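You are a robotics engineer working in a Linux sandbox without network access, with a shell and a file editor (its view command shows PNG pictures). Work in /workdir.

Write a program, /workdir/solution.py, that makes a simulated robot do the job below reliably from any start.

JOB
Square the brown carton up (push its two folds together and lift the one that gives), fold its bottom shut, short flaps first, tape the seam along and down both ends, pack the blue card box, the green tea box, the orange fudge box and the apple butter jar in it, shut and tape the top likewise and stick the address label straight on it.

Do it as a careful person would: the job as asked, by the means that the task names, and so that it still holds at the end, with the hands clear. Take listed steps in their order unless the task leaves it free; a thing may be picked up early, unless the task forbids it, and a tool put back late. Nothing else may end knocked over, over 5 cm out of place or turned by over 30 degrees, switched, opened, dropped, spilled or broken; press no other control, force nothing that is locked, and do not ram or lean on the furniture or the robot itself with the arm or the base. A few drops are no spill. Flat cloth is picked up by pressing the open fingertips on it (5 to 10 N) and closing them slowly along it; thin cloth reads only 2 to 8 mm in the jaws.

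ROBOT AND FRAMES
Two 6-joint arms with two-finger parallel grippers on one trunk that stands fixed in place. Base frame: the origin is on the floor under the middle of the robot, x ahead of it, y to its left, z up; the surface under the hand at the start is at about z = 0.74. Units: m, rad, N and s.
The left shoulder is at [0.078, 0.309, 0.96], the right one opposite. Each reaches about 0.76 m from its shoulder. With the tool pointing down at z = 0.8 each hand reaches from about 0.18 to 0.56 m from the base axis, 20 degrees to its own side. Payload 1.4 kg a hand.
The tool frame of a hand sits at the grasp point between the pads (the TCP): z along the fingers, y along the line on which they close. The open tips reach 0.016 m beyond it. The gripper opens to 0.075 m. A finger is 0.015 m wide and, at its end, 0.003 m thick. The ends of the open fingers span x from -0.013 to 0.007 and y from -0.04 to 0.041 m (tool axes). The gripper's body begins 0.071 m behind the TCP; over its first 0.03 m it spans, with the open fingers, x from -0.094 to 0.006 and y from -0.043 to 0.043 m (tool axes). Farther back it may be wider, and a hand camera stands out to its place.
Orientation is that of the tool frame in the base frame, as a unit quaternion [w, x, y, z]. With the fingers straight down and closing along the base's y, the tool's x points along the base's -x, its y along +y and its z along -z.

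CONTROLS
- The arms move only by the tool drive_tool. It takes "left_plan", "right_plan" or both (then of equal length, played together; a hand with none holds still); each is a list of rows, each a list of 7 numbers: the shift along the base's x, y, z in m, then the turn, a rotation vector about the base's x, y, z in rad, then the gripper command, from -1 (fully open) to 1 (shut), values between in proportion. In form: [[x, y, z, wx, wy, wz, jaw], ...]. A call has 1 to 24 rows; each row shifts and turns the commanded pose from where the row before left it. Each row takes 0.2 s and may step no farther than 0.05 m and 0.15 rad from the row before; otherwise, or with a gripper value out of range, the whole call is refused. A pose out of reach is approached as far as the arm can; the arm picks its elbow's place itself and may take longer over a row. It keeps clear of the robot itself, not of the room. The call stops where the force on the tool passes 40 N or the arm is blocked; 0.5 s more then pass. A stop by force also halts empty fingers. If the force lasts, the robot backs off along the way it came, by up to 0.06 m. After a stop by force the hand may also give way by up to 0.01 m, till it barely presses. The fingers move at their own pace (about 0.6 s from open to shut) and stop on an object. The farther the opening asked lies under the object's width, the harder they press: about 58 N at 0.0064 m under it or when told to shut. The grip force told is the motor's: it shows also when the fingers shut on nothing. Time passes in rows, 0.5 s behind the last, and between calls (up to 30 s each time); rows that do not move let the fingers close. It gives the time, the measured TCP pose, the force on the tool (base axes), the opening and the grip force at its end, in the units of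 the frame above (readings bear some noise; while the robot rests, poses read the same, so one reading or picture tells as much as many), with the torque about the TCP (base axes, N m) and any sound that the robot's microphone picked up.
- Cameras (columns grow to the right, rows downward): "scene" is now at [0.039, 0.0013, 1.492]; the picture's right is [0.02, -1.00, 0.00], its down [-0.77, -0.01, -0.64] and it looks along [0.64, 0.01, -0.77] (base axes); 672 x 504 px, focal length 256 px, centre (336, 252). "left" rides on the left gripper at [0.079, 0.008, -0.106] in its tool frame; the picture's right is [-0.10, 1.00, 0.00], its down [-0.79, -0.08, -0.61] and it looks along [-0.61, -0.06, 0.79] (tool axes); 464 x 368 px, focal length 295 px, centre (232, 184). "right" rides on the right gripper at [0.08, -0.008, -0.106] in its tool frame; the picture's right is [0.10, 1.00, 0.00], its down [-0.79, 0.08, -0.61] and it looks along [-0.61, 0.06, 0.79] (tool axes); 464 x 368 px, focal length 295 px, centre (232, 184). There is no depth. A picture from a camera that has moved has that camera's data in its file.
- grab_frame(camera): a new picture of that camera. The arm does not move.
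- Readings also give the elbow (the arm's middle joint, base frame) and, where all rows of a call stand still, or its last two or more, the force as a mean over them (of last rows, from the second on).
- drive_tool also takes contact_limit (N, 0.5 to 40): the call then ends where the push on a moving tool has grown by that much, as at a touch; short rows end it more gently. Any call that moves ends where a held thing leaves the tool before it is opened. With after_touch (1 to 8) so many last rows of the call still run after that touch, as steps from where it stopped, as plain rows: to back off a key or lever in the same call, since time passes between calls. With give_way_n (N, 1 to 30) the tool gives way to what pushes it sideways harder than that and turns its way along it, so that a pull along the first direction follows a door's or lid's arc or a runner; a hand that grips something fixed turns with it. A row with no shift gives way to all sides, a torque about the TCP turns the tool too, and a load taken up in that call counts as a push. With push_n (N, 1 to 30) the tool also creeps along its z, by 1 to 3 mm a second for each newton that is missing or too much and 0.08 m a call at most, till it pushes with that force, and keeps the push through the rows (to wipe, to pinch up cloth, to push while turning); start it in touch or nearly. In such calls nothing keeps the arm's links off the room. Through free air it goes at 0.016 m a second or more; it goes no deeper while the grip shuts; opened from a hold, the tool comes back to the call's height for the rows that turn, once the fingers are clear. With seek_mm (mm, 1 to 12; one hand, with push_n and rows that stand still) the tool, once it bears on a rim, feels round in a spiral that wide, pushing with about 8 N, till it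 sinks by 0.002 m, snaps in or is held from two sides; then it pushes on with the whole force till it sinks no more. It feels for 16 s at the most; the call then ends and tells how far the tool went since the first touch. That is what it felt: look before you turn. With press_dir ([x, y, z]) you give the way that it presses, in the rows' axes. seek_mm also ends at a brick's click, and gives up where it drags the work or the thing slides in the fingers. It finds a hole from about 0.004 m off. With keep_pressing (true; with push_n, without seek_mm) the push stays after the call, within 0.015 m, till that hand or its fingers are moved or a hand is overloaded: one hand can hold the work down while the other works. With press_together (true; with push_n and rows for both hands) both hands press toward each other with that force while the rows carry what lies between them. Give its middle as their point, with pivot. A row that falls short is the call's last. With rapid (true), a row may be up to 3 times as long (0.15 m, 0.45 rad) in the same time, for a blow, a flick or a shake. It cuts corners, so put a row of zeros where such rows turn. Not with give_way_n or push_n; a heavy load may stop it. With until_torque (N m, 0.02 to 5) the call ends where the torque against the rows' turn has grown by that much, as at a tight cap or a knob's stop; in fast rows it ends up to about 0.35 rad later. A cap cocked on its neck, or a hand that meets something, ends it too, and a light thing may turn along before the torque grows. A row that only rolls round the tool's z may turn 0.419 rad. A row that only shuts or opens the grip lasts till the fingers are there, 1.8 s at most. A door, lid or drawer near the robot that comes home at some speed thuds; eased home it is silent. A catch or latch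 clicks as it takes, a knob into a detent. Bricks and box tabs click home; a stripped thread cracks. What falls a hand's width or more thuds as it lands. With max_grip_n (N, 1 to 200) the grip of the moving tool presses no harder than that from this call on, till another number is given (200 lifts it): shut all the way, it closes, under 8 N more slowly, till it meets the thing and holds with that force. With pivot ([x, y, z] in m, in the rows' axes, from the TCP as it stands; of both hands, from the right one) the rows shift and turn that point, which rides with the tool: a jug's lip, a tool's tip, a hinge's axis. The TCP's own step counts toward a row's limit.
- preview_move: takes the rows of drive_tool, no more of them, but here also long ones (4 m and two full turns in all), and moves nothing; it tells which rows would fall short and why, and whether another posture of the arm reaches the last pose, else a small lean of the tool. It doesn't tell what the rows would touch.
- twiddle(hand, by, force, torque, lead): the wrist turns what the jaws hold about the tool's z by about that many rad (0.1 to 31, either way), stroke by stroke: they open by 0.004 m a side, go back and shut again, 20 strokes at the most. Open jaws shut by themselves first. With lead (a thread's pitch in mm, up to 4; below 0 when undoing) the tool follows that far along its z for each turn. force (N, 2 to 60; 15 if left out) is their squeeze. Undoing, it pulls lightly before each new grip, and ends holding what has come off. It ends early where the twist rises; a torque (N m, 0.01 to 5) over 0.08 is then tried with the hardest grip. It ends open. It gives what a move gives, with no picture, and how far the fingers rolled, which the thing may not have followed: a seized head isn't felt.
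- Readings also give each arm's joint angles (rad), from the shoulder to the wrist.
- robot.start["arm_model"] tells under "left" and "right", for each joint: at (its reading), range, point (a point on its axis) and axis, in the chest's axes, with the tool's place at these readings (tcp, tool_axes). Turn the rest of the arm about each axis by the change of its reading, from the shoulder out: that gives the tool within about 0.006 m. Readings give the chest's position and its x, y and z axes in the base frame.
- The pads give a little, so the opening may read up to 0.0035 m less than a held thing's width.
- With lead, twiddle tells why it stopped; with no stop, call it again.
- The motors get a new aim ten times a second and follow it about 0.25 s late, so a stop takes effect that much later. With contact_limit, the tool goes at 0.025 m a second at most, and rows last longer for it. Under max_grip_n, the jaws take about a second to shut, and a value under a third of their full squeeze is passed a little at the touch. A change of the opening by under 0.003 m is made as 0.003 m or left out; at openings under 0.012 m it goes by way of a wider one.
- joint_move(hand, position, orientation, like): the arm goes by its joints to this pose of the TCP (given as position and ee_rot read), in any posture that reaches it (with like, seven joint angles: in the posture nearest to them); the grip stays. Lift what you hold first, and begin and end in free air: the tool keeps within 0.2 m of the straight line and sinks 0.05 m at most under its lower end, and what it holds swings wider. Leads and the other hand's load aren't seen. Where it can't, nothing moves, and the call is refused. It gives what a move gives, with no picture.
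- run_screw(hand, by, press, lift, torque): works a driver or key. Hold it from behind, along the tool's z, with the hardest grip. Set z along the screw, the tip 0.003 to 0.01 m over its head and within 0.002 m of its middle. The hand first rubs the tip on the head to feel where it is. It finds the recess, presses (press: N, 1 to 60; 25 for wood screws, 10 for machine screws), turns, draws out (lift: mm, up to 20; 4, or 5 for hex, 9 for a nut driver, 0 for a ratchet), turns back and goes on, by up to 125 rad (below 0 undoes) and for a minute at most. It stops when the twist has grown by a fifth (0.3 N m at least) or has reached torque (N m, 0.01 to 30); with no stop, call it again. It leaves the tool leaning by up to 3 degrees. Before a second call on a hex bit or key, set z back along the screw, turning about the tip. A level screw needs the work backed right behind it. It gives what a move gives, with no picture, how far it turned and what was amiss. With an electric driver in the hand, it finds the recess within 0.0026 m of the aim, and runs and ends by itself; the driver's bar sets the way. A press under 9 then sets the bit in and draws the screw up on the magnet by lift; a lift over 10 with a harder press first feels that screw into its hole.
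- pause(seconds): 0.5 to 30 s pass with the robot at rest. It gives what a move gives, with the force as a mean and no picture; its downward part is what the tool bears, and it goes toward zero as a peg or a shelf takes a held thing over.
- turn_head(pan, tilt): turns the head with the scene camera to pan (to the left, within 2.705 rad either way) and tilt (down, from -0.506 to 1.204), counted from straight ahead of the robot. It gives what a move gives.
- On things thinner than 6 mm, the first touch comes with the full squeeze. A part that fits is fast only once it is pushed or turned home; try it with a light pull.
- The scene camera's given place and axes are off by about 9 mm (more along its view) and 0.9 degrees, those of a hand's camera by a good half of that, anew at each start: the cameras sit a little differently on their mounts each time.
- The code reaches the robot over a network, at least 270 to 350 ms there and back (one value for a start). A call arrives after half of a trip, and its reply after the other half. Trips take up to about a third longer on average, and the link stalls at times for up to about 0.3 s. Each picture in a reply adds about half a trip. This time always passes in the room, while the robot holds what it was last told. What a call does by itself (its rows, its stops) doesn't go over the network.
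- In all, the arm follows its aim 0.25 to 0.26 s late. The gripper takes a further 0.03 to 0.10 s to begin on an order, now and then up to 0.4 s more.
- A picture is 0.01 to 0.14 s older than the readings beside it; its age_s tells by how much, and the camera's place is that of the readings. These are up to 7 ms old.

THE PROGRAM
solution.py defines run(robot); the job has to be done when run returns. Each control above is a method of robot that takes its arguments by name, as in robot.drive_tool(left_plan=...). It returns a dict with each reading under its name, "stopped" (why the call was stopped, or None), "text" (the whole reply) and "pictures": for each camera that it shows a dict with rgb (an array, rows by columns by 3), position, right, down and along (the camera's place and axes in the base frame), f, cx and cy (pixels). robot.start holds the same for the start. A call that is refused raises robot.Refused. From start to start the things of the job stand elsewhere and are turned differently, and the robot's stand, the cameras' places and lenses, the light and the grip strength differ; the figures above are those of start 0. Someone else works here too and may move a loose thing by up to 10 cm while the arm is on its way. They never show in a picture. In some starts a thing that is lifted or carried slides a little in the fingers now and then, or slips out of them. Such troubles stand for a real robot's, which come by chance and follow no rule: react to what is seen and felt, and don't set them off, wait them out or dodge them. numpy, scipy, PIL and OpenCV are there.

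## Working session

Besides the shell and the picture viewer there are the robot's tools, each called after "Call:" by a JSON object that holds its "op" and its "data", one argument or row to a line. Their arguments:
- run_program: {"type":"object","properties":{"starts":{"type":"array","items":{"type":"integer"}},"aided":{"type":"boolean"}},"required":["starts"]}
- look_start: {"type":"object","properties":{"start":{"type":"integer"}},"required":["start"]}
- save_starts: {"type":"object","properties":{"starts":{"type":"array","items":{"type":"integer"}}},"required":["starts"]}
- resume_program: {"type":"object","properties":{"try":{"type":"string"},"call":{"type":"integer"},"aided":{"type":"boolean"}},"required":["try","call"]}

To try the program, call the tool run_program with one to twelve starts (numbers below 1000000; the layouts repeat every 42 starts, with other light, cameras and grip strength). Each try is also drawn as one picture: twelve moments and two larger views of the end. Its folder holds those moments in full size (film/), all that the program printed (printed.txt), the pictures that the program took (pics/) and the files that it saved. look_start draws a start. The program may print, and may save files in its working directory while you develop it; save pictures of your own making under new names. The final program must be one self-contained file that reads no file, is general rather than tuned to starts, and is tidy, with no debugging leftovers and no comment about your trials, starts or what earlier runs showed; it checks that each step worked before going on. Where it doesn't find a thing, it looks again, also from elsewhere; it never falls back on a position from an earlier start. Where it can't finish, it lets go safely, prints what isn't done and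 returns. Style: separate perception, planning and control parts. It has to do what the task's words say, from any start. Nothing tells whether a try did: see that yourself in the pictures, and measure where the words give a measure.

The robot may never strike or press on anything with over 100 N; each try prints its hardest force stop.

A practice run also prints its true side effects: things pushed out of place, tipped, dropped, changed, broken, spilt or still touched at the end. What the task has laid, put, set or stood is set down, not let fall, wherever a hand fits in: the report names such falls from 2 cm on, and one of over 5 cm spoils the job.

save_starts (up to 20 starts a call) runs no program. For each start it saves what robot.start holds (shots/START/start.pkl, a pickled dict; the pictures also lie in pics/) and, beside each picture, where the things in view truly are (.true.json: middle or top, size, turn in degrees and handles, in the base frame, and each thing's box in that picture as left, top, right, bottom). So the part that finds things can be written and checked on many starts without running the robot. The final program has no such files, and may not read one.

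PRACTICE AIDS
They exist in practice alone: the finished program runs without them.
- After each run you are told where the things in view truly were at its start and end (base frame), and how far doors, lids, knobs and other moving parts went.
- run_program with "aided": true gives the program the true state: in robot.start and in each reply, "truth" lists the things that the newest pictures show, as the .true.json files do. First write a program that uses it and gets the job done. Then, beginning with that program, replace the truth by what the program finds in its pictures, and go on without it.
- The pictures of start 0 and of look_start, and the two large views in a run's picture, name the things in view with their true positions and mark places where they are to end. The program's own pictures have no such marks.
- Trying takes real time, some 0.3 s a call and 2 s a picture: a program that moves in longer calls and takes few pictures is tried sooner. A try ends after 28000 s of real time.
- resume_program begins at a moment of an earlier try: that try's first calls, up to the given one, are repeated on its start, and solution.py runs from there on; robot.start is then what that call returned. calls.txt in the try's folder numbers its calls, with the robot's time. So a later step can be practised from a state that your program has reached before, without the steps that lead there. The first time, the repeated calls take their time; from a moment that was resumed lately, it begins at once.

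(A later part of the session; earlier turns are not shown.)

Call:
{"op": "run_program", "data": {
  "starts": [19],
  "aided": true
}}

```text
start 19: the program ran to its end; ended at 86 s after 41 calls; force stops 0; side effects: none; picture: runs/024_start19/film.png
truly, at the start (base frame, m): blue card box middle [0.434, 0.144, 0.75], turned -100.0 degrees; brown carton inside top [0.404, -0.172, 0.823], turned -87.0 degrees; green tea box middle [0.302, 0.18, 0.759], turned 10.0 degrees; orange fudge box middle [0.436, 0.259, 0.755], turned 123.0 degrees; apple butter jar middle [0.615, 0.021, 0.764], turned 136.0 degrees; address label middle [0.565, 0.14, 0.815], turned -90.0 degrees; brown carton left bottom flap middle [0.36, -0.144, 0.748], turned to 0.0 degrees (shut 90.0, open 0.0); brown carton front bottom flap middle [0.358, -0.174, 0.742], turned to 0.0 degrees (shut 90.0, open 0.0); brown carton left wall middle [0.447, -0.14, 0.748], turned to 2.0 degrees (shut 90.0, open 0.0); brown carton back bottom flap middle [0.364, -0.334, 0.751], turned to 0.0 degrees (shut 90.0, open 0.0); brown carton back wall middle [0.456, -0.33, 0.751], turned to 178.0 degrees (shut 90.0, open 0.0); brown carton left top flap middle [0.535, -0.136, 0.748], turned to 0.0 degrees (shut 90.0, open 0.0); brown carton front top flap middle [0.54, -0.166, 0.742], turned to 0.0 degrees (shut 90.0, open 0.0); brown carton back top flap middle [0.547, -0.326, 0.751], turned to 0.0 degrees (shut 90.0, open 0.0); red tape gun middle [0.434, -0.536, 0.769], turned 10.0 degrees; leaflet middle [0.759, -0.22, 0.873], turned -90.0 degrees
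truly, at the end (base frame, m): blue card box middle [0.439, 0.09, 0.75], turned -109.0 degrees; brown carton inside top [0.41, -0.111, 0.823], turned -90.0 degrees; green tea box middle [0.302, 0.18, 0.759], turned 10.0 degrees; orange fudge box middle [0.436, 0.259, 0.755], turned 123.0 degrees; apple butter jar middle [0.615, 0.021, 0.764], turned 136.0 degrees; address label middle [0.565, 0.14, 0.815], turned -90.0 degrees; brown carton back wall middle [0.455, -0.271, 0.752], turned to 177.9 degrees (shut 90.0, open 0.0); brown carton back bottom flap middle [0.364, -0.271, 0.751], turned to 0.4 degrees (shut 90.0, open 0.0); brown carton left bottom flap middle [0.367, -0.081, 0.748], turned to 0.2 degrees (shut 90.0, open 0.0); brown carton left wall middle [0.455, -0.081, 0.749], turned to 2.1 degrees (shut 90.0, open 0.0); brown carton front bottom flap middle [0.363, -0.111, 0.742], turned to 0.0 degrees (shut 90.0, open 0.0); brown carton back top flap middle [0.547, -0.27, 0.752], turned to 0.0 degrees (shut 90.0, open 0.0); brown carton left top flap middle [0.542, -0.08, 0.749], turned to 0.0 degrees (shut 90.0, open 0.0); brown carton front top flap middle [0.546, -0.111, 0.742], turned to 0.0 degrees (shut 90.0, open 0.0); label feeder middle [0.591, 0.14, 0.777], turned -90.0 degrees; leaflet middle [0.759, -0.22, 0.873], turned -90.0 degrees
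truly, parts that move: brown carton left bottom flap turns from 90 (shut) to 0 (open) degrees: 0 at the start, 0 to 0.2 on the way, 0.2 at the end; brown carton front bottom flap turns from 90 (shut) to 0 (open) degrees: 0 at the start, 0 to 0 on the way, 0 at the end; brown carton left wall turns from 90 (shut) to 0 (open) degrees: 2 at the start, 2 to 2.6 on the way, 2.1 at the end; brown carton back bottom flap turns from 90 (shut) to 0 (open) degrees: 0 at the start, 0 to 0.5 on the way, 0.4 at the end; brown carton back wall turns from 90 (shut) to 0 (open) degrees: 178 at the start, 177.4 to 178 on the way, 177.9 at the end; brown carton left top flap turns from 90 (shut) to 0 (open) degrees: 0 at the start, 0 to 0 on the way, 0 at the end; brown carton front top flap turns from 90 (shut) to 0 (open) degrees: 0 at the start, 0 to 0 on the way, 0 at the end; brown carton back top flap turns from 90 (shut) to 0 (open) degrees: 0 at the start, 0 to 0 on the way, 0 at the end
4s l tip [319 101 902] err [-1  1  2] 0.3deg F [ 2 -2  1] g0.0
4s r tip [ 351 -351  882] err [ 1 -1  2] 0.3deg F [1 0 1] g0.0
   FLAT [ 0.449 -0.17   0.74 ] 2.0
   FLAT [ 0.4409 -0.1189  0.74  ] 3.0
16s l tip [ 297 -146  792] err [1 1 2] 0.1deg F [-1 10  0] g0.0
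16s r tip [ 351 -420  792] err [-1  0  2] 0.3deg F [-1  1  0] g0.0
19s l tip [ 292 -140  746] err [ 5 -2 23] 1.6deg F [-1 -2  7] g0.0
19s r tip [ 356 -423  738] err [1 0 5] 0.5deg F [0 0 2] g0.0
22s l tip [ 303 -146  752] err [-1  1 -1] 0.3deg F [-2  2  0] g0.0
32s l tip [ 320 -144  748] err [ 16 -26  40] 7.2deg F [-3  4 11] g0.0
   FLAT [ 0.454 -0.122  0.74 ] -0.0
34s r tip [ 342 -406  742] err [-1 -1  0] 0.2deg F [-1  0 -2] g0.0
   BOX [ 455 -181  710] top [1.   0.02 0.  ] left [-0.01  0.63  0.78] 8 lw=2
60s r tip [ 342 -309  918] err [0 0 2] 0.2deg F [-2  1 -1] g0.0
62s l tip [ 322 -136  752] err [1 2 0] 0.5deg F [-1  3  0] g0.0
63s l tip [ 302 -136  780] err [ 0  1 -1] 0.1deg F [ 2 -2 -3] g0.0
65s l tip [ 303 -136  961] err [1 0 1] 0.6deg F [-2  8 -4] g0.0
   BOX [ 455 -181  710] top [1.   0.01 0.  ] left [-0.01  0.63  0.78] 8 lw=2
   BOX [ 455 -181  710] top [1.   0.01 0.  ] left [-0.01  0.63  0.78] 8 lw=2
69s l tip [453 -22 871] err [0 2 2] 0.5deg F [ 0 -1  1] g0.0
69s r tip [ 458 -336  872] err [0 2 2] 0.4deg F [-4  3  0] g0.0
71s l tip [494 -51 784] err [ 39 -17  72] 9.5deg F [-4  3 24] g0.0
71s r tip [ 464 -331  779] err [ 6 -3 70] 5.7deg F [-1  4 31] g0.0
73s l tip [505 -53 771] err [49 11 61] 8.7deg F [-2  9 26] g0.0
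73s r tip [ 465 -328  761] err [  8 -29  54] 9.9deg F [-2 -2 30] g0.0
75s l tip [487 -98 793] err [35 -3 57] 7.1deg F [ 0  4 18] g0.0
75s r tip [ 463 -325  761] err [ 15 -54  45] 14.4deg F [-1 -7 29] g0.0
78s l tip [411 -36 931] err [-1  1 -3] 0.5deg F [-1  0  0] g0.0
78s r tip [ 415 -223  926] err [ 1 -2 -1] 0.5deg F [ 0  0 -1] g0.0
   BOX [ 455 -178  709] top [ 1.  0. -0.] left [0.   0.62 0.78] 8 lw=2
82s l tip [411 -32 930] err [-1  0  0] 0.4deg F [-4  1  0] g0.0
82s r tip [ 416 -224  929] err [0 1 2] 0.3deg F [ 4 -2  0] g0.0
   BOX [ 455 -178  709] top [ 1.  0. -0.] left [0.   0.62 0.78] 8 lw=2
86s l tip [410 -29 924] err [-1  1 -3] 0.4deg F [-5  2  0] g0.0
86s r tip [ 417 -229  926] err [0 1 2] 0.3deg F [0 1 0] g0.0
   BOX [ 455 -178  709] top [ 1.  0. -0.] left [0.   0.62 0.78] 8 lw=2
```

```bash
cd /workdir; python3 - <<'E'
s=open('s1.py').read()
a=s.index("    b.go(Rr,*T(P(e+.02,-.283,.002)"); z=s.index("    b.note(b.robot.pause(seconds=6))")
s=s[:a]+"""    b.go(Rr,*T(P(e+.02,-.283,-.002),RR),step=0.004)
    b.go(Rr,*b.ff(Rr,T(P(e+.02,-.268,-.001),RR),W@V(0,6,0)),step=0.004); b.pic(Rr); b.show(L)
    dy=(W.T@(b.tip(Rr)-o))[1]+.272; print('dy',dy); o=o+W@V(0,dy,0)
    arc=lambda ts:b.rows({Rr:b.path(Rr,[b.ff(Rr,T(tip(t),RR),W@V(0,np.interp(t,[0,20,60],[6,5,1.5]),0)) for t in ts],step=.008)})
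    arc([2,5,8,12,16,22]); b.pic('scene'); b.tr(); b.show(Rr)
    assert any(t['now']>10 for t in b.r['truth'] if t['name'].endswith(('left wall','right wall')))
    arc(range(25,141,5))
"""+s[z:]
open('s1.py','w').write(s)
E
grep -n "" runs/024_start19/calls.txt | sed -n 17,22p
python3 - <<'E'
s=open('/workdir/s1.py').read()
s=s.replace("def square(b):\n    o,W=flat_pose(b); P=lambda x,y,z:o+W@V(x,y,z)\n","def pin(b):\n    o,W=flat_pose(b); P=lambda x,y,z:o+W@V(x,y,z)\n")
s=s.replace("    o,W=flat_pose(b)\n    def tip(th):","def square(b):\n    o,W=flat_pose(b); P=lambda x,y,z:o+W@V(x,y,z); RR=W@Rx(22)@DOWN; e=-.131\n    def tip(th):")
open('/workdir/s1.py','w').write(s)
E
cat s1.py > e.py; cat >> e.py <<'E'
def run(robot):
    b=Bot(robot)
    square(b); flip(b,(.42,-.13))
E
./mk.sh e.py 024 19
```

```text
17:17 32.0 s drive_tool
18:18 32.3 s grab_frame
19:19 34.5 s drive_tool
20:20 40.2 s drive_tool
21:21 45.8 s drive_tool
22:22 48.1 s drive_tool19 34.5 s drive_tool
```

Call:
{"op": "resume_program", "data": {
  "try": "024_start19",
  "call": 19,
  "aided": true
}}

```text
start 19: the program ran to its end; ended at 92 s after 28 calls; force stops 0; side effects: none; picture: runs/025_start19/film.png
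truly, at the start (base frame, m): blue card box middle [0.434, 0.144, 0.75], turned -100.0 degrees; brown carton inside top [0.404, -0.172, 0.823], turned -87.0 degrees; green tea box middle [0.302, 0.18, 0.759], turned 10.0 degrees; orange fudge box middle [0.436, 0.259, 0.755], turned 123.0 degrees; apple butter jar middle [0.615, 0.021, 0.764], turned 136.0 degrees; address label middle [0.565, 0.14, 0.815], turned -90.0 degrees; brown carton left bottom flap middle [0.36, -0.144, 0.748], turned to 0.0 degrees (shut 90.0, open 0.0); brown carton front bottom flap middle [0.358, -0.174, 0.742], turned to 0.0 degrees (shut 90.0, open 0.0); brown carton left wall middle [0.447, -0.14, 0.748], turned to 2.0 degrees (shut 90.0, open 0.0); brown carton back bottom flap middle [0.364, -0.334, 0.751], turned to 0.0 degrees (shut 90.0, open 0.0); brown carton back wall middle [0.456, -0.33, 0.751], turned to 178.0 degrees (shut 90.0, open 0.0); brown carton left top flap middle [0.535, -0.136, 0.748], turned to 0.0 degrees (shut 90.0, open 0.0); brown carton front top flap middle [0.54, -0.166, 0.742], turned to 0.0 degrees (shut 90.0, open 0.0); brown carton back top flap middle [0.547, -0.326, 0.751], turned to 0.0 degrees (shut 90.0, open 0.0); red tape gun middle [0.434, -0.536, 0.769], turned 10.0 degrees; leaflet middle [0.759, -0.22, 0.873], turned -90.0 degrees
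truly, at the end (base frame, m): brown carton middle [0.435, -0.071, 0.742], turned -88.0 degrees; blue card box middle [0.434, 0.144, 0.75], turned -100.0 degrees; green tea box middle [0.302, 0.18, 0.759], turned 10.0 degrees; orange fudge box middle [0.436, 0.259, 0.755], turned 123.0 degrees; apple butter jar middle [0.615, 0.021, 0.764], turned 136.0 degrees; address label middle [0.565, 0.14, 0.815], turned -90.0 degrees; brown carton back wall middle [0.437, -0.11, 0.9], turned to 104.5 degrees (shut 90.0, open 0.0); brown carton left wall middle [0.432, 0.021, 0.822], turned to 75.5 degrees (shut 90.0, open 0.0); brown carton right wall middle [0.441, -0.202, 0.821], turned to 75.5 degrees (shut 90.0, open 0.0); brown carton back bottom flap middle [0.346, -0.114, 0.901], turned to -0.6 degrees (shut 90.0, open 0.0); brown carton left bottom flap middle [0.344, 0.018, 0.822], turned to 0.2 degrees (shut 90.0, open 0.0); brown carton right bottom flap middle [0.353, -0.205, 0.821], turned to 0.8 degrees (shut 90.0, open 0.0); brown carton back top flap middle [0.528, -0.107, 0.9], turned to 0.2 degrees (shut 90.0, open 0.0); brown carton left top flap middle [0.519, 0.024, 0.821], turned to 1.3 degrees (shut 90.0, open 0.0); brown carton right top flap middle [0.528, -0.199, 0.821], turned to -0.0 degrees (shut 90.0, open 0.0); brown carton front bottom flap middle [0.344, -0.074, 0.742], turned to 0.7 degrees (shut 90.0, open 0.0)
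truly, parts that move: brown carton left bottom flap turns from 90 (shut) to 0 (open) degrees: 0 at the start, 0 to 0.2 on the way, 0.2 at the end; brown carton front bottom flap turns from 90 (shut) to 0 (open) degrees: 0 at the start, -0.1 to 0.8 on the way, 0.7 at the end; brown carton left wall turns from 90 (shut) to 0 (open) degrees: 2 at the start, 2 to 134.7 on the way, 75.5 at the end; brown carton back bottom flap turns from 90 (shut) to 0 (open) degrees: 0 at the start, -0.8 to 0 on the way, -0.6 at the end; brown carton back wall turns from 90 (shut) to 0 (open) degrees: 178 at the start, 45.3 to 178 on the way, 104.5 at the end; brown carton left top flap turns from 90 (shut) to 0 (open) degrees: 0 at the start, 0 to 2.3 on the way, 1.3 at the end; brown carton front top flap turns from 90 (shut) to 0 (open) degrees: 0 at the start, 0 to 0 on the way, 0 at the end; brown carton back top flap turns from 90 (shut) to 0 (open) degrees: 0 at the start, 0 to 0.2 on the way, 0.2 at the end
   FLAT [ 0.454 -0.122  0.74 ] -0.0
36s r tip [ 343 -405  738] err [0 0 0] 0.5deg F [-2  1  0] g0.0
40s r tip [ 343 -386  741] err [ 10 -25  -6] 6.7deg F [-3 -2  1] g0.0
40s l tip [ 321 -136  748]  F [-1 -2 10] g0.0
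dy 0.007911644753098523
   T bw=162 lw=18 rbf=1 None None None
43s r tip [ 344 -376  785]  F [ 0 -4 -2] g0.0
   BOX [454 -41 796] top [ 1.    0.05 -0.04] left [-0.06  0.98 -0.19] 10 ltf=2 lw=134 rw=134
68s r tip [ 345 -301  919] err [1 0 2] 0.2deg F [-2  2 -3] g0.0
70s l tip [ 325 -132  751] err [2 0 0] 0.5deg F [-1  2  1] g0.0
71s l tip [ 307 -133  780] err [ 3 -1 -1] 0.2deg F [ 2 -5 -2] g0.0
73s l tip [ 308 -129  963] err [1 3 3] 0.4deg F [-2  8 -3] g0.0
   BOX [ 456 -104  824] top [1.   0.03 0.  ] left [-0.03  1.   -0.01] 8 lw=91
   BOX [ 456 -104  824] top [1.   0.03 0.  ] left [-0.03  1.   -0.01] 8 lw=91
77s l tip [452  54 984] err [0 1 0] 0.3deg F [ 2 -1  1] g0.0
77s r tip [ 461 -260  986] err [0 0 2] 0.5deg F [-3  3 -1] g0.0
79s l tip [454  44 825] err [2 1 1] 0.2deg F [0 0 3] g0.0
79s r tip [ 463 -250  830] err [3 0 6] 0.5deg F [ 2 -2  0] g0.0
81s l tip [452  15 824] err [0 2 0] 0.2deg F [-2  2  1] g0.0
81s r tip [ 460 -222  825] err [ 0 -2  1] 0.3deg F [ 3 -1 -1] g0.0
83s l tip [452  10 826] err [  4  22 -15] 5.5deg F [ 1  5 -1] g0.0
83s r tip [ 458 -216  828] err [  7 -22  -7] 5.1deg F [ 3 -7 -1] g0.0
85s l tip [410 -29 921] err [ -1   8 -13] 2.8deg F [ 0  1 -2] g0.0
85s r tip [ 418 -230  922] err [ 2 -8 -5] 2.1deg F [-1 -1 -1] g0.0
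   BOX [436 -92 818] top [ 1.    0.03 -0.02] left [-0.03  0.99  0.11] 9 lw=75
88s l tip [411 -32 933] err [1 1 3] 0.5deg F [-1  0  1] g0.0
88s r tip [ 418 -224  931] err [1 1 3] 0.5deg F [ 5 -2  0] g0.0
   BOX [436 -92 818] top [ 1.    0.03 -0.02] left [-0.03  0.99  0.11] 9 lw=75
92s l tip [409 -29 926] err [ 0  1 -1] 0.4deg F [ 2 -1  0] g0.0
92s r tip [ 419 -228  928] err [1 1 3] 0.2deg F [2 0 1] g0.0
   BOX [436 -92 818] top [ 1.    0.03 -0.02] left [-0.03  0.99  0.11] 9 lw=75
```

```bash
cd /workdir
ls runs/025_start19/film; tail -19 runs/025_start19/calls.txt | tr '\n' ';'; python3 - <<'E'
import cv2,glob,numpy as np
fs=sorted(glob.glob('runs/025_start19/film/*'))[-4:]
ims=[cv2.imread(f) for f in fs]; print(ims[0].shape)
cv2.imwrite('v/a.png',np.vstack([np.hstack(ims[:2]),np.hstack(ims[2:])]))
E
```

```text
00_0s.png
01_11s.png
02_23s.png
03_34s.png
04_40s.png
05_49s.png
06_63s.png
07_70s.png
08_74s.png
09_85s.png
10_89s.png
11_92s.png
29 63.2 s pause;30 63.5 s grab_frame;31 67.2 s drive_tool;32 68.4 s drive_tool;33 70.3 s drive_tool;34 71.3 s drive_tool;35 73.2 s drive_tool;36 73.5 s grab_frame;37 74.1 s grab_frame;38 77.3 s drive_tool;39 79.3 s drive_tool;40 81.0 s drive_tool;41 82.7 s drive_tool;42 84.9 s drive_tool;43 85.3 s grab_frame;44 88.3 s drive_tool;45 88.6 s grab_frame;46 91.7 s drive_tool;47 92.1 s grab_frame;(400, 640, 3)
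```

View /workdir/v/a.png

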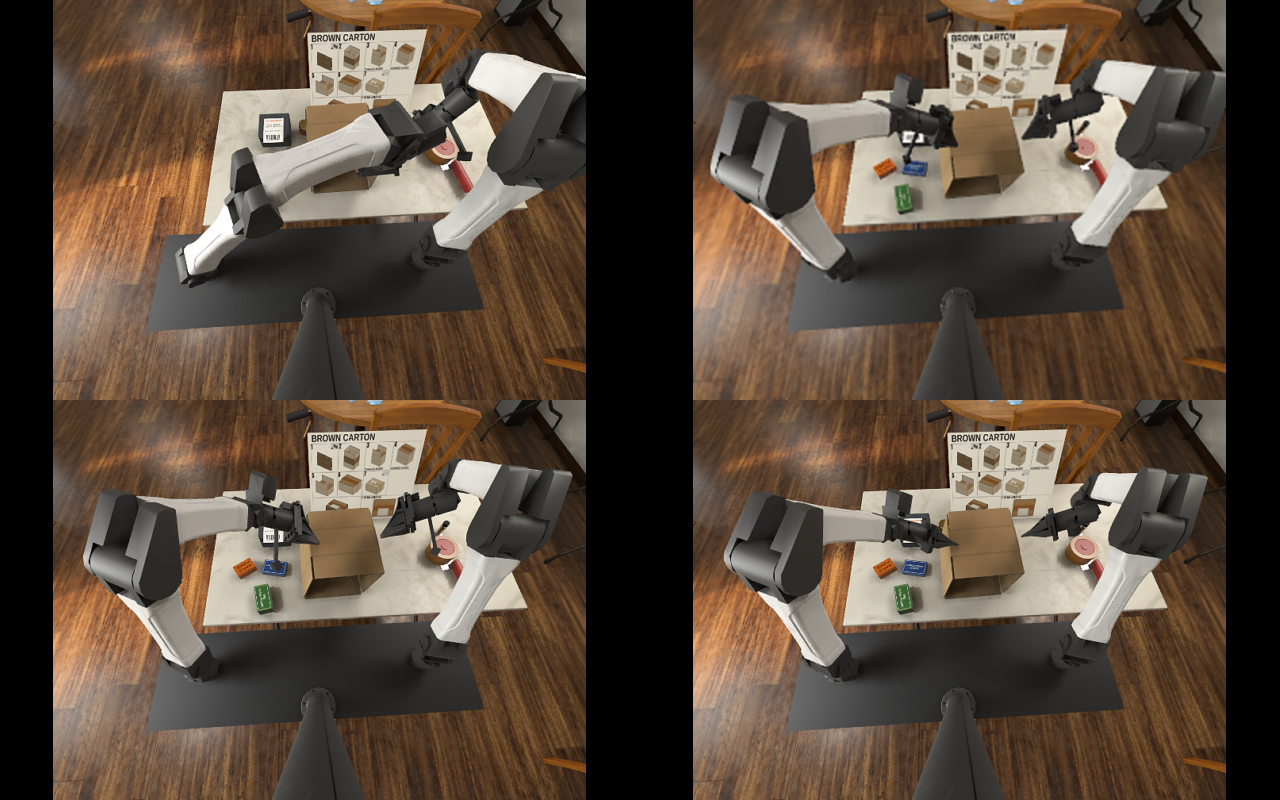

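```bash
cd /workdir; cat s1.py > e.py; cat >> e.py <<'E'
def run(robot):
    b=Bot(robot); box_pose(b)
    for i in range(6):
        b.go2(*[(b.cmd[h][0]+[0,0,.008],b.cmd[h][1],1) for h in ARM],step=.004); box_pose(b)
    b.pic(L); b.pic(Rr)
E
./mk.sh e.py 025 41
```

```text
41 82.7 s drive_tool
```

Call:
{"op": "resume_program", "data": {
  "try": "025_start19",
  "call": 41,
  "aided": true
}}

```text
start 19: the program ran to its end; ended at 96 s after 15 calls; force stops 0; side effects: care carton right is still touched; care carton left is still touched; picture: runs/026_start19/film.png
truly, at the start (base frame, m): blue card box middle [0.434, 0.144, 0.75], turned -100.0 degrees; brown carton inside top [0.404, -0.172, 0.823], turned -87.0 degrees; green tea box middle [0.302, 0.18, 0.759], turned 10.0 degrees; orange fudge box middle [0.436, 0.259, 0.755], turned 123.0 degrees; apple butter jar middle [0.615, 0.021, 0.764], turned 136.0 degrees; address label middle [0.565, 0.14, 0.815], turned -90.0 degrees; brown carton left bottom flap middle [0.36, -0.144, 0.748], turned to 0.0 degrees (shut 90.0, open 0.0); brown carton front bottom flap middle [0.358, -0.174, 0.742], turned to 0.0 degrees (shut 90.0, open 0.0); brown carton left wall middle [0.447, -0.14, 0.748], turned to 2.0 degrees (shut 90.0, open 0.0); brown carton back bottom flap middle [0.364, -0.334, 0.751], turned to 0.0 degrees (shut 90.0, open 0.0); brown carton back wall middle [0.456, -0.33, 0.751], turned to 178.0 degrees (shut 90.0, open 0.0); brown carton left top flap middle [0.535, -0.136, 0.748], turned to 0.0 degrees (shut 90.0, open 0.0); brown carton front top flap middle [0.54, -0.166, 0.742], turned to 0.0 degrees (shut 90.0, open 0.0); brown carton back top flap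 middle [0.547, -0.326, 0.751], turned to 0.0 degrees (shut 90.0, open 0.0); red tape gun middle [0.434, -0.536, 0.769], turned 10.0 degrees; leaflet middle [0.759, -0.22, 0.873], turned -90.0 degrees
truly, at the end (base frame, m): brown carton middle [0.456, -0.102, 0.742], turned -88.0 degrees; blue card box middle [0.434, 0.144, 0.75], turned -100.0 degrees; green tea box middle [0.302, 0.18, 0.759], turned 10.0 degrees; orange fudge box middle [0.436, 0.259, 0.755], turned 123.0 degrees; apple butter jar middle [0.615, 0.021, 0.764], turned 136.0 degrees; address label middle [0.565, 0.14, 0.815], turned -90.0 degrees; brown carton left wall middle [0.453, 0.012, 0.824], turned to 90.8 degrees (shut 90.0, open 0.0); brown carton right wall middle [0.459, -0.212, 0.824], turned to 90.8 degrees (shut 90.0, open 0.0); brown carton left bottom flap middle [0.365, 0.009, 0.824], turned to 0.2 degrees (shut 90.0, open 0.0); brown carton right top flap middle [0.546, -0.21, 0.824], turned to -0.0 degrees (shut 90.0, open 0.0); brown carton left top flap middle [0.54, 0.013, 0.824], turned to 1.3 degrees (shut 90.0, open 0.0); brown carton right bottom flap middle [0.371, -0.214, 0.824], turned to 0.8 degrees (shut 90.0, open 0.0); brown carton back wall middle [0.456, -0.099, 0.905], turned to 89.2 degrees (shut 90.0, open 0.0); brown carton back bottom flap middle [0.364, -0.101, 0.906], turned to -0.8 degrees (shut 90.0, open 0.0); brown carton back top flap middle [0.547, -0.097, 0.905], turned to -0.0 degrees (shut 90.0, open 0.0); label feeder middle [0.591, 0.14, 0.777], turned -90.0 degrees
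truly, parts that move: brown carton left bottom flap turns from 90 (shut) to 0 (open) degrees: 0 at the start, 0 to 0.2 on the way, 0.2 at the end; brown carton front bottom flap turns from 90 (shut) to 0 (open) degrees: 0 at the start, -0.1 to 0.8 on the way, -0 at the end; brown carton left wall turns from 90 (shut) to 0 (open) degrees: 2 at the start, 2 to 134.7 on the way, 90.8 at the end; brown carton back bottom flap turns from 90 (shut) to 0 (open) degrees: 0 at the start, -0.8 to 0 on the way, -0.8 at the end; brown carton back wall turns from 90 (shut) to 0 (open) degrees: 178 at the start, 45.3 to 178 on the way, 89.2 at the end; brown carton left top flap turns from 90 (shut) to 0 (open) degrees: 0 at the start, 0 to 2.3 on the way, 1.3 at the end; brown carton front top flap turns from 90 (shut) to 0 (open) degrees: 0 at the start, 0 to 0.3 on the way, 0.3 at the end; brown carton back top flap turns from 90 (shut) to 0 (open) degrees: 0 at the start, 0 to 0 on the way, -0 at the end
   BOX [ 456 -100  824] top [1.   0.03 0.  ] left [-0.03  1.   -0.01] 9 lw=90
85s l tip [451  10 831] err [  3  23 -19] 5.6deg F [ 0  5 -1] g0.0
85s r tip [ 456 -216  833] err [  6 -22 -10] 5.0deg F [ 0 -6 -1] g0.0
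   BOX [ 456 -100  824] top [1.   0.03 0.  ] left [-0.03  1.   -0.01] 9 lw=91
86s l tip [451  10 839] err [  3  23 -19] 5.7deg F [-1  6 -2] g0.0
86s r tip [ 457 -216  842] err [  6 -22  -9] 5.1deg F [-2 -5 -2] g0.0
   BOX [ 456 -100  824] top [1.   0.03 0.  ] left [-0.03  1.   -0.01] 10 lw=91
88s l tip [451  10 847] err [  4  23 -19] 5.7deg F [-6  7  0] g0.0
88s r tip [ 457 -216  849] err [  6 -21  -9] 5.1deg F [ 0 -6 -1] g0.0
   BOX [ 456 -100  824] top [1.   0.03 0.  ] left [-0.03  1.   -0.01] 9 lw=90
90s l tip [451  10 856] err [  4  23 -18] 5.9deg F [ 4  4 -3] g0.0
90s r tip [ 458 -216  858] err [  7 -21  -8] 5.1deg F [ 5 -8 -1] g0.0
   BOX [ 456 -100  824] top [1.   0.03 0.  ] left [-0.03  1.   -0.01] 9 lw=90
92s l tip [452  10 863] err [  4  23 -18] 5.9deg F [-6  8 -1] g0.0
92s r tip [ 457 -216  865] err [  6 -22 -10] 5.0deg F [ 0 -6 -1] g0.0
   BOX [ 456 -100  824] top [1.   0.03 0.  ] left [-0.03  1.   -0.01] 9 lw=90
94s l tip [452  10 871] err [  4  23 -19] 5.9deg F [ 0  6 -2] g0.0
94s r tip [ 457 -215  873] err [  7 -21  -9] 5.1deg F [ 0 -5 -1] g0.0
   BOX [ 456 -100  824] top [1.   0.03 0.  ] left [-0.03  1.   -0.01] 9 lw=90
```

```bash
cd /workdir; cat s1.py > e.py; cat >> e.py <<'E'
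def run(robot):
    b=Bot(robot); b.show=lambda *a:None
    for inw,rl,rr,F in((55,-90,-90,7),(55,0,0,7),(72,-55,-55,7),(55,-55,-55,14)):
        c,R=box_pose(b); W=Rz(np.degrees(np.arctan2(R[1,0],R[0,0])))
        def hands(c,d,F=0):
            return [b.ff(h,T(c+W@V(0,sg*(.1135+d),0),side_R(W,sg,sg*r,inw),1),W@V(0,-sg*F,0)) for h,sg,r in((L,1,rl),(Rr,-1,rr))]
        c=c+[0,0,.03]
        b.go2(*hands(c,.02)); b.go2(*hands(c,0),step=.006); b.go2(*hands(c,0,F),step=.006)
        t0=[b.tip(h) for h in ARM]
        b.go2(*hands(c+[0,0,.02],0,F),step=.004); print(inw,rl,F,[np.round(1000*(b.tip(h)-t)) for h,t in zip(ARM,t0)]); box_pose(b)
        b.go2(*hands(c,0,F),step=.004); b.go2(*hands(c,.02),step=.008)
E
./mk.sh e.py 025 39
```

```text
39 79.3 s drive_tool
```

Call:
{"op": "resume_program", "data": {
  "try": "025_start19",
  "call": 39,
  "aided": true
}}

```text
start 19: the program ran to its end; ended at 135 s after 32 calls; force stops 0; side effects: none; picture: runs/027_start19/film.png
truly, at the start (base frame, m): blue card box middle [0.434, 0.144, 0.75], turned -100.0 degrees; brown carton inside top [0.404, -0.172, 0.823], turned -87.0 degrees; green tea box middle [0.302, 0.18, 0.759], turned 10.0 degrees; orange fudge box middle [0.436, 0.259, 0.755], turned 123.0 degrees; apple butter jar middle [0.615, 0.021, 0.764], turned 136.0 degrees; address label middle [0.565, 0.14, 0.815], turned -90.0 degrees; brown carton left bottom flap middle [0.36, -0.144, 0.748], turned to 0.0 degrees (shut 90.0, open 0.0); brown carton front bottom flap middle [0.358, -0.174, 0.742], turned to 0.0 degrees (shut 90.0, open 0.0); brown carton left wall middle [0.447, -0.14, 0.748], turned to 2.0 degrees (shut 90.0, open 0.0); brown carton back bottom flap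 middle [0.364, -0.334, 0.751], turned to 0.0 degrees (shut 90.0, open 0.0); brown carton back wall middle [0.456, -0.33, 0.751], turned to 178.0 degrees (shut 90.0, open 0.0); brown carton left top flap middle [0.535, -0.136, 0.748], turned to 0.0 degrees (shut 90.0, open 0.0); brown carton front top flap middle [0.54, -0.166, 0.742], turned to 0.0 degrees (shut 90.0, open 0.0); brown carton back top flap middle [0.547, -0.326, 0.751], turned to 0.0 degrees (shut 90.0, open 0.0); red tape gun middle [0.434, -0.536, 0.769], turned 10.0 degrees; leaflet middle [0.759, -0.22, 0.873], turned -90.0 degrees
truly, at the end (base frame, m): brown carton middle [0.443, -0.037, 0.742], turned -87.0 degrees; blue card box middle [0.434, 0.144, 0.75], turned -100.0 degrees; green tea box middle [0.302, 0.18, 0.759], turned 10.0 degrees; orange fudge box middle [0.436, 0.259, 0.755], turned 123.0 degrees; address label middle [0.565, 0.14, 0.815], turned -90.0 degrees; brown carton left wall middle [0.439, 0.041, 0.817], turned to 65.2 degrees (shut 90.0, open 0.0); brown carton right wall middle [0.451, -0.182, 0.816], turned to 65.2 degrees (shut 90.0, open 0.0); brown carton left bottom flap middle [0.352, 0.036, 0.817], turned to 0.2 degrees (shut 90.0, open 0.0); brown carton left top flap middle [0.526, 0.045, 0.817], turned to 1.5 degrees (shut 90.0, open 0.0); brown carton right top flap middle [0.538, -0.177, 0.815], turned to -0.0 degrees (shut 90.0, open 0.0); brown carton right bottom flap middle [0.364, -0.186, 0.816], turned to 0.8 degrees (shut 90.0, open 0.0); brown carton back wall middle [0.447, -0.104, 0.891], turned to 114.8 degrees (shut 90.0, open 0.0); brown carton back top flap middle [0.538, -0.099, 0.891], turned to -0.0 degrees (shut 90.0, open 0.0); brown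 carton back bottom flap middle [0.356, -0.109, 0.891], turned to -0.7 degrees (shut 90.0, open 0.0); brown carton front bottom flap middle [0.352, -0.042, 0.742], turned to 0.0 degrees (shut 90.0, open 0.0); brown carton front top flap middle [0.534, -0.032, 0.742], turned to -0.0 degrees (shut 90.0, open 0.0)
truly, parts that move: brown carton left bottom flap turns from 90 (shut) to 0 (open) degrees: 0 at the start, 0 to 0.2 on the way, 0.2 at the end; brown carton front bottom flap turns from 90 (shut) to 0 (open) degrees: 0 at the start, -0.1 to 0.8 on the way, 0 at the end; brown carton left wall turns from 90 (shut) to 0 (open) degrees: 2 at the start, 2 to 134.7 on the way, 65.2 at the end; brown carton back bottom flap turns from 90 (shut) to 0 (open) degrees: 0 at the start, -0.8 to 0 on the way, -0.7 at the end; brown carton back wall turns from 90 (shut) to 0 (open) degrees: 178 at the start, 45.3 to 178 on the way, 114.8 at the end; brown carton left top flap turns from 90 (shut) to 0 (open) degrees: 0 at the start, 0 to 3 on the way, 1.5 at the end; brown carton front top flap turns from 90 (shut) to 0 (open) degrees: 0 at the start, 0 to 0 on the way, -0 at the end; brown carton back top flap turns from 90 (shut) to 0 (open) degrees: 0 at the start, 0 to 0 on the way, -0 at the end
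   BOX [ 456 -104  824] top [1.   0.03 0.  ] left [-0.03  1.   -0.01] 9 lw=91
55 -90 7 [array([ 0.,  0., 15.]), array([-1.,  0., 17.])]
   BOX [ 456 -101  824] top [1.   0.03 0.  ] left [-0.03  1.   -0.01] 9 lw=90
   BOX [ 456 -101  824] top [1.   0.03 0.  ] left [-0.03  1.   -0.  ] 9 lw=90
55 0 7 [array([-1.,  0., 15.]), array([-3.,  1., 19.])]
   BOX [455 -98 832] top [1.   0.04 0.01] left [-0.04  1.    0.02] 9 lw=95
   BOX [ 455 -110  824] top [1.   0.03 0.  ] left [-0.03  1.   -0.01] 9 lw=91
72 -55 7 [array([-2., -1., 17.]), array([-1.,  0., 18.])]
   BOX [ 449 -105  832] top [ 1.    0.05 -0.01] left [-0.05  1.   -0.02] 9 lw=80
   BOX [448 -96 818] top [ 1.    0.05 -0.02] left [-0.05  0.99  0.11] 9 lw=74
55 -55 14 [array([ -3., -13.,  30.]), array([-5., 13., 26.])]
   BOX [444 -90 851] top [ 0.99 -0.03 -0.1 ] left [ 0.02  0.99 -0.13] 8 lw=46
```

```bash
cd /workdir; python3 - <<'E'
s=open('lib.py').read()
s=s.replace("RESUME={}","""def push_est(h,cmd,q,at=TIP):
    qc,_=ARM[h].ik(*cmd,q); p,R,P,A=ARM[h].fk(q,True)
    return np.linalg.lstsq(np.cross(A,p+R@at-P)/KP[:,None],qc-q,rcond=None)[0]
RESUME={}""")
s=s.replace("'F',np.round(s.F(h)).astype(int)","'push',np.round(push_est(h,s.cmd[h],s.q(h)),1)")
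open('lib.py','w').write(s)
from lib import *
for run,idx in(('026',range(0,6,2)),('027',(2,3,8,9,14,15,20,21)),('025',range(0,6)),('024',range(2,5))):
    C=pickle.load(open(f'runs/{run}_start19/calls.pkl','rb'))
    for i in idx:
        c,r=C[i][:2]; print(run,i,*[np.round(push_est(h,c[h],np.array(r[h+'_joint angles'])[J]),1) for h in ARM])
E
```

```text
026 0 [-0.4 -4.9  0.5] [ 0.2  6.  -0. ]
026 2 [-0.3 -5.1  0.6] [ 0.   6.1 -0.2]
026 4 [-0.1 -5.4  0.7] [-0.1  5.9  0.1]
027 2 [ 0.2 -6.8 -0.4] [ 0.1  7.2 -0.7]
027 3 [-0.4 -5.5  1. ] [-0.4  6.5  0.3]
027 8 [ 0.2 -6.1 -0.2] [ 0.2  6.3 -0.1]
027 9 [-0.1 -4.8  0.8] [0.3 6.  0.1]
027 14 [ 0.2 -6.6 -0.2] [ 0.4  6.6 -0.5]
027 15 [-0.2 -5.5  0. ] [ 0.2  6.1 -0. ]
027 20 [  0.8 -12.5  -3.1] [ 0.6 13.3 -4.9]
027 21 [ 0.  -8.1 -2.8] [ 0.4  9.1 -5.1]
025 0 [ 1.   0.3 -9.8] [ 0.3  0.2 -0.3]
025 1 [  1.1  -0.7 -10.4] [-0.   5.4 -0.6]
025 2 [  1.1  -0.8 -10.6] [0.1 4.3 1.5]
025 3 [  0.7  -0.9 -10.4] [ 0.2  2.6 -1.4]
025 4 [  0.7  -0.9 -10.4] [ 1.1  2.5 -2.3]
025 5 [  0.7  -0.9 -10.4] [ 1.1  3.1 -3.7]
024 2 [ 0.8  0.  -1.1] [-0.2  0.5 -4.1]
024 3 [ 0.8  0.  -1.1] [-0.1  2.4 -4.7]
024 4 [ 0.7 -0.  -0.8] [0.2 0.2 0.4]
```

```bash
cd /workdir
cat s1.py > e.py; cat >> e.py <<'E'
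def run(robot):
    b=Bot(robot); sh=b.show; b.show=lambda *a:None
    for inw,jaw,F in((50,-1,6),(55,1,7),(85,1,7)):
        c,R=box_pose(b); W=Rz(np.degrees(np.arctan2(R[1,0],R[0,0])))
        def hands(c,d,F=0):
            o=[]
            for h,sg in((L,1),(Rr,-1)):
                R=side_R(W,sg,0,inw,0) if inw<80 else W@Rz(sg*(0 if sg>0 else 22))@Rx(-sg*80)@DOWN
                f=V(0,sg*.0375*(jaw<0),0); t=T(c+W@V(0,sg*(.1135+d),0)-R@f,R,jaw)
                o.append(b.ff(h,t,W@V(0,-sg*F,0),at=TIP+f))
            return o
        c=c+[0,0,.045]
        if jaw<0: b.go2(*hands(c+[0,0,.06],.03))
        b.go2(*hands(c,.02)); b.go2(*hands(c,0),step=.006); b.go2(*hands(c,0,F),step=.006)
        b.go2(*hands(c+[0,0,.03],0,F),step=.015); print(inw,jaw); sh(L); sh(Rr)
        for i in range(3): box_pose(b); b.note(robot.pause(seconds=1))
        b.go2(*hands(c,0,F),step=.008); b.go2(*hands(c,.03),step=.008)
        if jaw<0: b.go2(*hands(c+[0,0,.03],.05))
E
./mk.sh e.py 025 38
```

```text
38 77.3 s drive_tool
```

Call:
{"op": "resume_program", "data": {
  "try": "025_start19",
  "call": 38,
  "aided": true
}}

```text
start 19: the program ran to its end; ended at 136 s after 41 calls; force stops 0; side effects: none; picture: runs/028_start19/film.png
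truly, at the start (base frame, m): blue card box middle [0.434, 0.144, 0.75], turned -100.0 degrees; brown carton inside top [0.404, -0.172, 0.823], turned -87.0 degrees; green tea box middle [0.302, 0.18, 0.759], turned 10.0 degrees; orange fudge box middle [0.436, 0.259, 0.755], turned 123.0 degrees; apple butter jar middle [0.615, 0.021, 0.764], turned 136.0 degrees; address label middle [0.565, 0.14, 0.815], turned -90.0 degrees; brown carton left bottom flap middle [0.36, -0.144, 0.748], turned to 0.0 degrees (shut 90.0, open 0.0); brown carton front bottom flap middle [0.358, -0.174, 0.742], turned to 0.0 degrees (shut 90.0, open 0.0); brown carton left wall middle [0.447, -0.14, 0.748], turned to 2.0 degrees (shut 90.0, open 0.0); brown carton back bottom flap middle [0.364, -0.334, 0.751], turned to 0.0 degrees (shut 90.0, open 0.0); brown carton back wall middle [0.456, -0.33, 0.751], turned to 178.0 degrees (shut 90.0, open 0.0); brown carton left top flap middle [0.535, -0.136, 0.748], turned to 0.0 degrees (shut 90.0, open 0.0); brown carton front top flap middle [0.54, -0.166, 0.742], turned to 0.0 degrees (shut 90.0, open 0.0); brown carton back top flap middle [0.547, -0.326, 0.751], turned to 0.0 degrees (shut 90.0, open 0.0); red tape gun middle [0.434, -0.536, 0.769], turned 10.0 degrees; leaflet middle [0.759, -0.22, 0.873], turned -90.0 degrees
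truly, at the end (base frame, m): brown carton middle [0.453, -0.14, 0.742], turned -87.0 degrees; blue card box middle [0.434, 0.144, 0.75], turned -100.0 degrees; green tea box middle [0.302, 0.18, 0.759], turned 10.0 degrees; orange fudge box middle [0.436, 0.259, 0.755], turned 123.0 degrees; apple butter jar middle [0.615, 0.021, 0.764], turned 136.0 degrees; address label middle [0.565, 0.14, 0.815], turned -90.0 degrees; brown carton right wall middle [0.459, -0.25, 0.824], turned to 91.0 degrees (shut 90.0, open 0.0); brown carton left wall middle [0.448, -0.027, 0.824], turned to 91.0 degrees (shut 90.0, open 0.0); brown carton right top flap middle [0.546, -0.246, 0.824], turned to -0.0 degrees (shut 90.0, open 0.0); brown carton left top flap middle [0.535, -0.023, 0.824], turned to 1.3 degrees (shut 90.0, open 0.0); brown carton right bottom flap middle [0.372, -0.254, 0.824], turned to 0.8 degrees (shut 90.0, open 0.0); brown carton left bottom flap middle [0.36, -0.032, 0.824], turned to 0.2 degrees (shut 90.0, open 0.0); brown carton back wall middle [0.453, -0.137, 0.905], turned to 89.0 degrees (shut 90.0, open 0.0); brown carton back top flap middle [0.545, -0.133, 0.905], turned to -0.0 degrees (shut 90.0, open 0.0); brown carton back bottom flap middle [0.362, -0.142, 0.906], turned to -0.8 degrees (shut 90.0, open 0.0); label feeder middle [0.591, 0.14, 0.777], turned -90.0 degrees
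truly, parts that move: brown carton left bottom flap turns from 90 (shut) to 0 (open) degrees: 0 at the start, 0 to 0.2 on the way, 0.2 at the end; brown carton front bottom flap turns from 90 (shut) to 0 (open) degrees: 0 at the start, -0.1 to 0.8 on the way, 0 at the end; brown carton left wall turns from 90 (shut) to 0 (open) degrees: 2 at the start, 2 to 134.7 on the way, 91 at the end; brown carton back bottom flap turns from 90 (shut) to 0 (open) degrees: 0 at the start, -0.8 to 0 on the way, -0.8 at the end; brown carton back wall turns from 90 (shut) to 0 (open) degrees: 178 at the start, 45.3 to 178 on the way, 89 at the end; brown carton left top flap turns from 90 (shut) to 0 (open) degrees: 0 at the start, 0 to 2.3 on the way, 1.3 at the end; brown carton front top flap turns from 90 (shut) to 0 (open) degrees: 0 at the start, 0 to 0 on the way, 0 at the end; brown carton back top flap turns from 90 (shut) to 0 (open) degrees: 0 at the start, 0 to 0 on the way, -0 at the end
   BOX [ 456 -104  824] top [1.   0.03 0.  ] left [-0.03  1.   -0.01] 9 lw=91
50 -1
87s l tip [451 -17 923]  push [ 0.4 -4.5  1.5] g75.0
87s r tip [ 459 -188  929]  push [0.4 4.9 0.5] g75.0
   BOX [ 455 -102  847] top [ 1.    0.04 -0.01] left [-0.04  1.   -0.03] 9 lw=91
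   BOX [ 455 -102  847] top [ 1.    0.04 -0.01] left [-0.04  1.   -0.03] 9 lw=91
   BOX [ 455 -102  847] top [ 1.    0.04 -0.01] left [-0.04  1.   -0.03] 9 lw=91
   BOX [ 455 -102  824] top [1.   0.03 0.  ] left [-0.03  1.   -0.01] 10 lw=91
55 1
106s l tip [450   8 896]  push [ 0.4 -4.9  0.6] g0.0
106s r tip [ 457 -208  903]  push [ 0.6  5.3 -0.3] g0.0
   BOX [ 455 -106  838] top [1.   0.06 0.02] left [-0.06  1.    0.01] 9 lw=104
   BOX [ 455 -106  839] top [1.   0.06 0.02] left [-0.06  1.    0.  ] 9 lw=105
   BOX [ 455 -107  839] top [1.   0.06 0.02] left [-0.06  1.    0.  ] 9 lw=105
   BOX [ 455 -131  823] top [1.   0.06 0.  ] left [-0.06  1.   -0.06] 10 lw=100
85 1
125s l tip [447 -18 893]  push [ 0.4 -6.5  0.6] g0.0
125s r tip [ 460 -241  900]  push [ 3.8  6.7 -0.6] g0.0
   BOX [ 454 -131  849] top [ 1.    0.05 -0.  ] left [-0.05  1.   -0.06] 10 lw=96
   BOX [ 454 -131  849] top [ 1.    0.05 -0.  ] left [-0.05  1.   -0.06] 10 lw=96
   BOX [ 454 -131  849] top [ 1.    0.05 -0.  ] left [-0.05  1.   -0.06] 10 lw=96
```

```bash
cd /workdir
cat > fl.py <<'E'
from lib import *
def ok(h,p,R,gap=0):
    for q0 in (V(0,.3,1.55,1.2,1.57,0),V(.5,0,2,0,1.57,1),V(.5,0,2,0,1.57,-1)):
        q,e=ARM[h].ik(p,R,q0)
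        if e<.001: break
    if e>.001: return 'x'
    if plat_clear(arm_balls(h,q,gap))<.012: return 'p'
    return str(int(min(9,np.minimum(q-ARM[h].rng[:,0],ARM[h].rng[:,1]-q).min()*10)))
for c,yaw in(((.41,-.12),0),((.42,-.28),0),((.42,-.12),-20),((.42,-.12),20)):
  for h,sg in((L,1),(Rr,-1)):
    o=[]
    for gam in(0,20,35):
      for cam in(1,-1):
        W=Rz(yaw); s=''
        for phi in(0,30,45,60,75,90):
            Rb=W@Ry(phi); cen=V(*c,.74+.131*np.sin(np.radians(phi))+.083*np.cos(np.radians(phi)))
            R=W@Ry(max(phi,30))@Rz(-sg*gam)@Ry(-90)@Rz(90*sg*cam)@DOWN
            s+=ok(h,*T(cen+Rb@V(-.11,0,.082+.03*(phi==0)),R)[:2],.075*(phi==0))
        o.append('%d/%d:%s'%(gam,cam,s))
    print(c,yaw,h[0],*o)
E
python3 fl.py
```

```text
(0.41, -0.12) 0 l 0/1:xxxxxx 0/-1:55xxxx 20/1:xxxxxx 20/-1:7882xx 35/1:x0xxxx 35/-1:8998xx
(0.41, -0.12) 0 r 0/1:x0001x 0/-1:57840x 20/1:022220 20/-1:25973x 35/1:033332 35/-1:048851
(0.42, -0.28) 0 l 0/1:xxxxxx 0/-1:xxxxxx 20/1:xxxxxx 20/-1:5xxxxx 35/1:xxxxxx 35/-1:99xxxx
(0.42, -0.28) 0 r 0/1:04552x 0/-1:14652x 20/1:14752x 20/-1:03442x 35/1:35641x 35/-1:02231x
(0.42, -0.12) -20 l 0/1:0000xx 0/-1:786xxx 20/1:1211xx 20/-1:7894xx 35/1:2222xx 35/-1:6786xx
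(0.42, -0.12) -20 r 0/1:xxxxxx 0/-1:4552xx 20/1:xxxxxx 20/-1:579640 35/1:x0xxx0 35/-1:358964
(0.42, -0.12) 20 l 0/1:xxxxxx 0/-1:xxxxxx 20/1:xxxxxx 20/-1:553xxx 35/1:xxxxxx 35/-1:67974x
(0.42, -0.12) 20 r 0/1:14441x 0/-1:15751x 20/1:15662x 20/-1:14551x 35/1:36751x 35/-1:14441x
```

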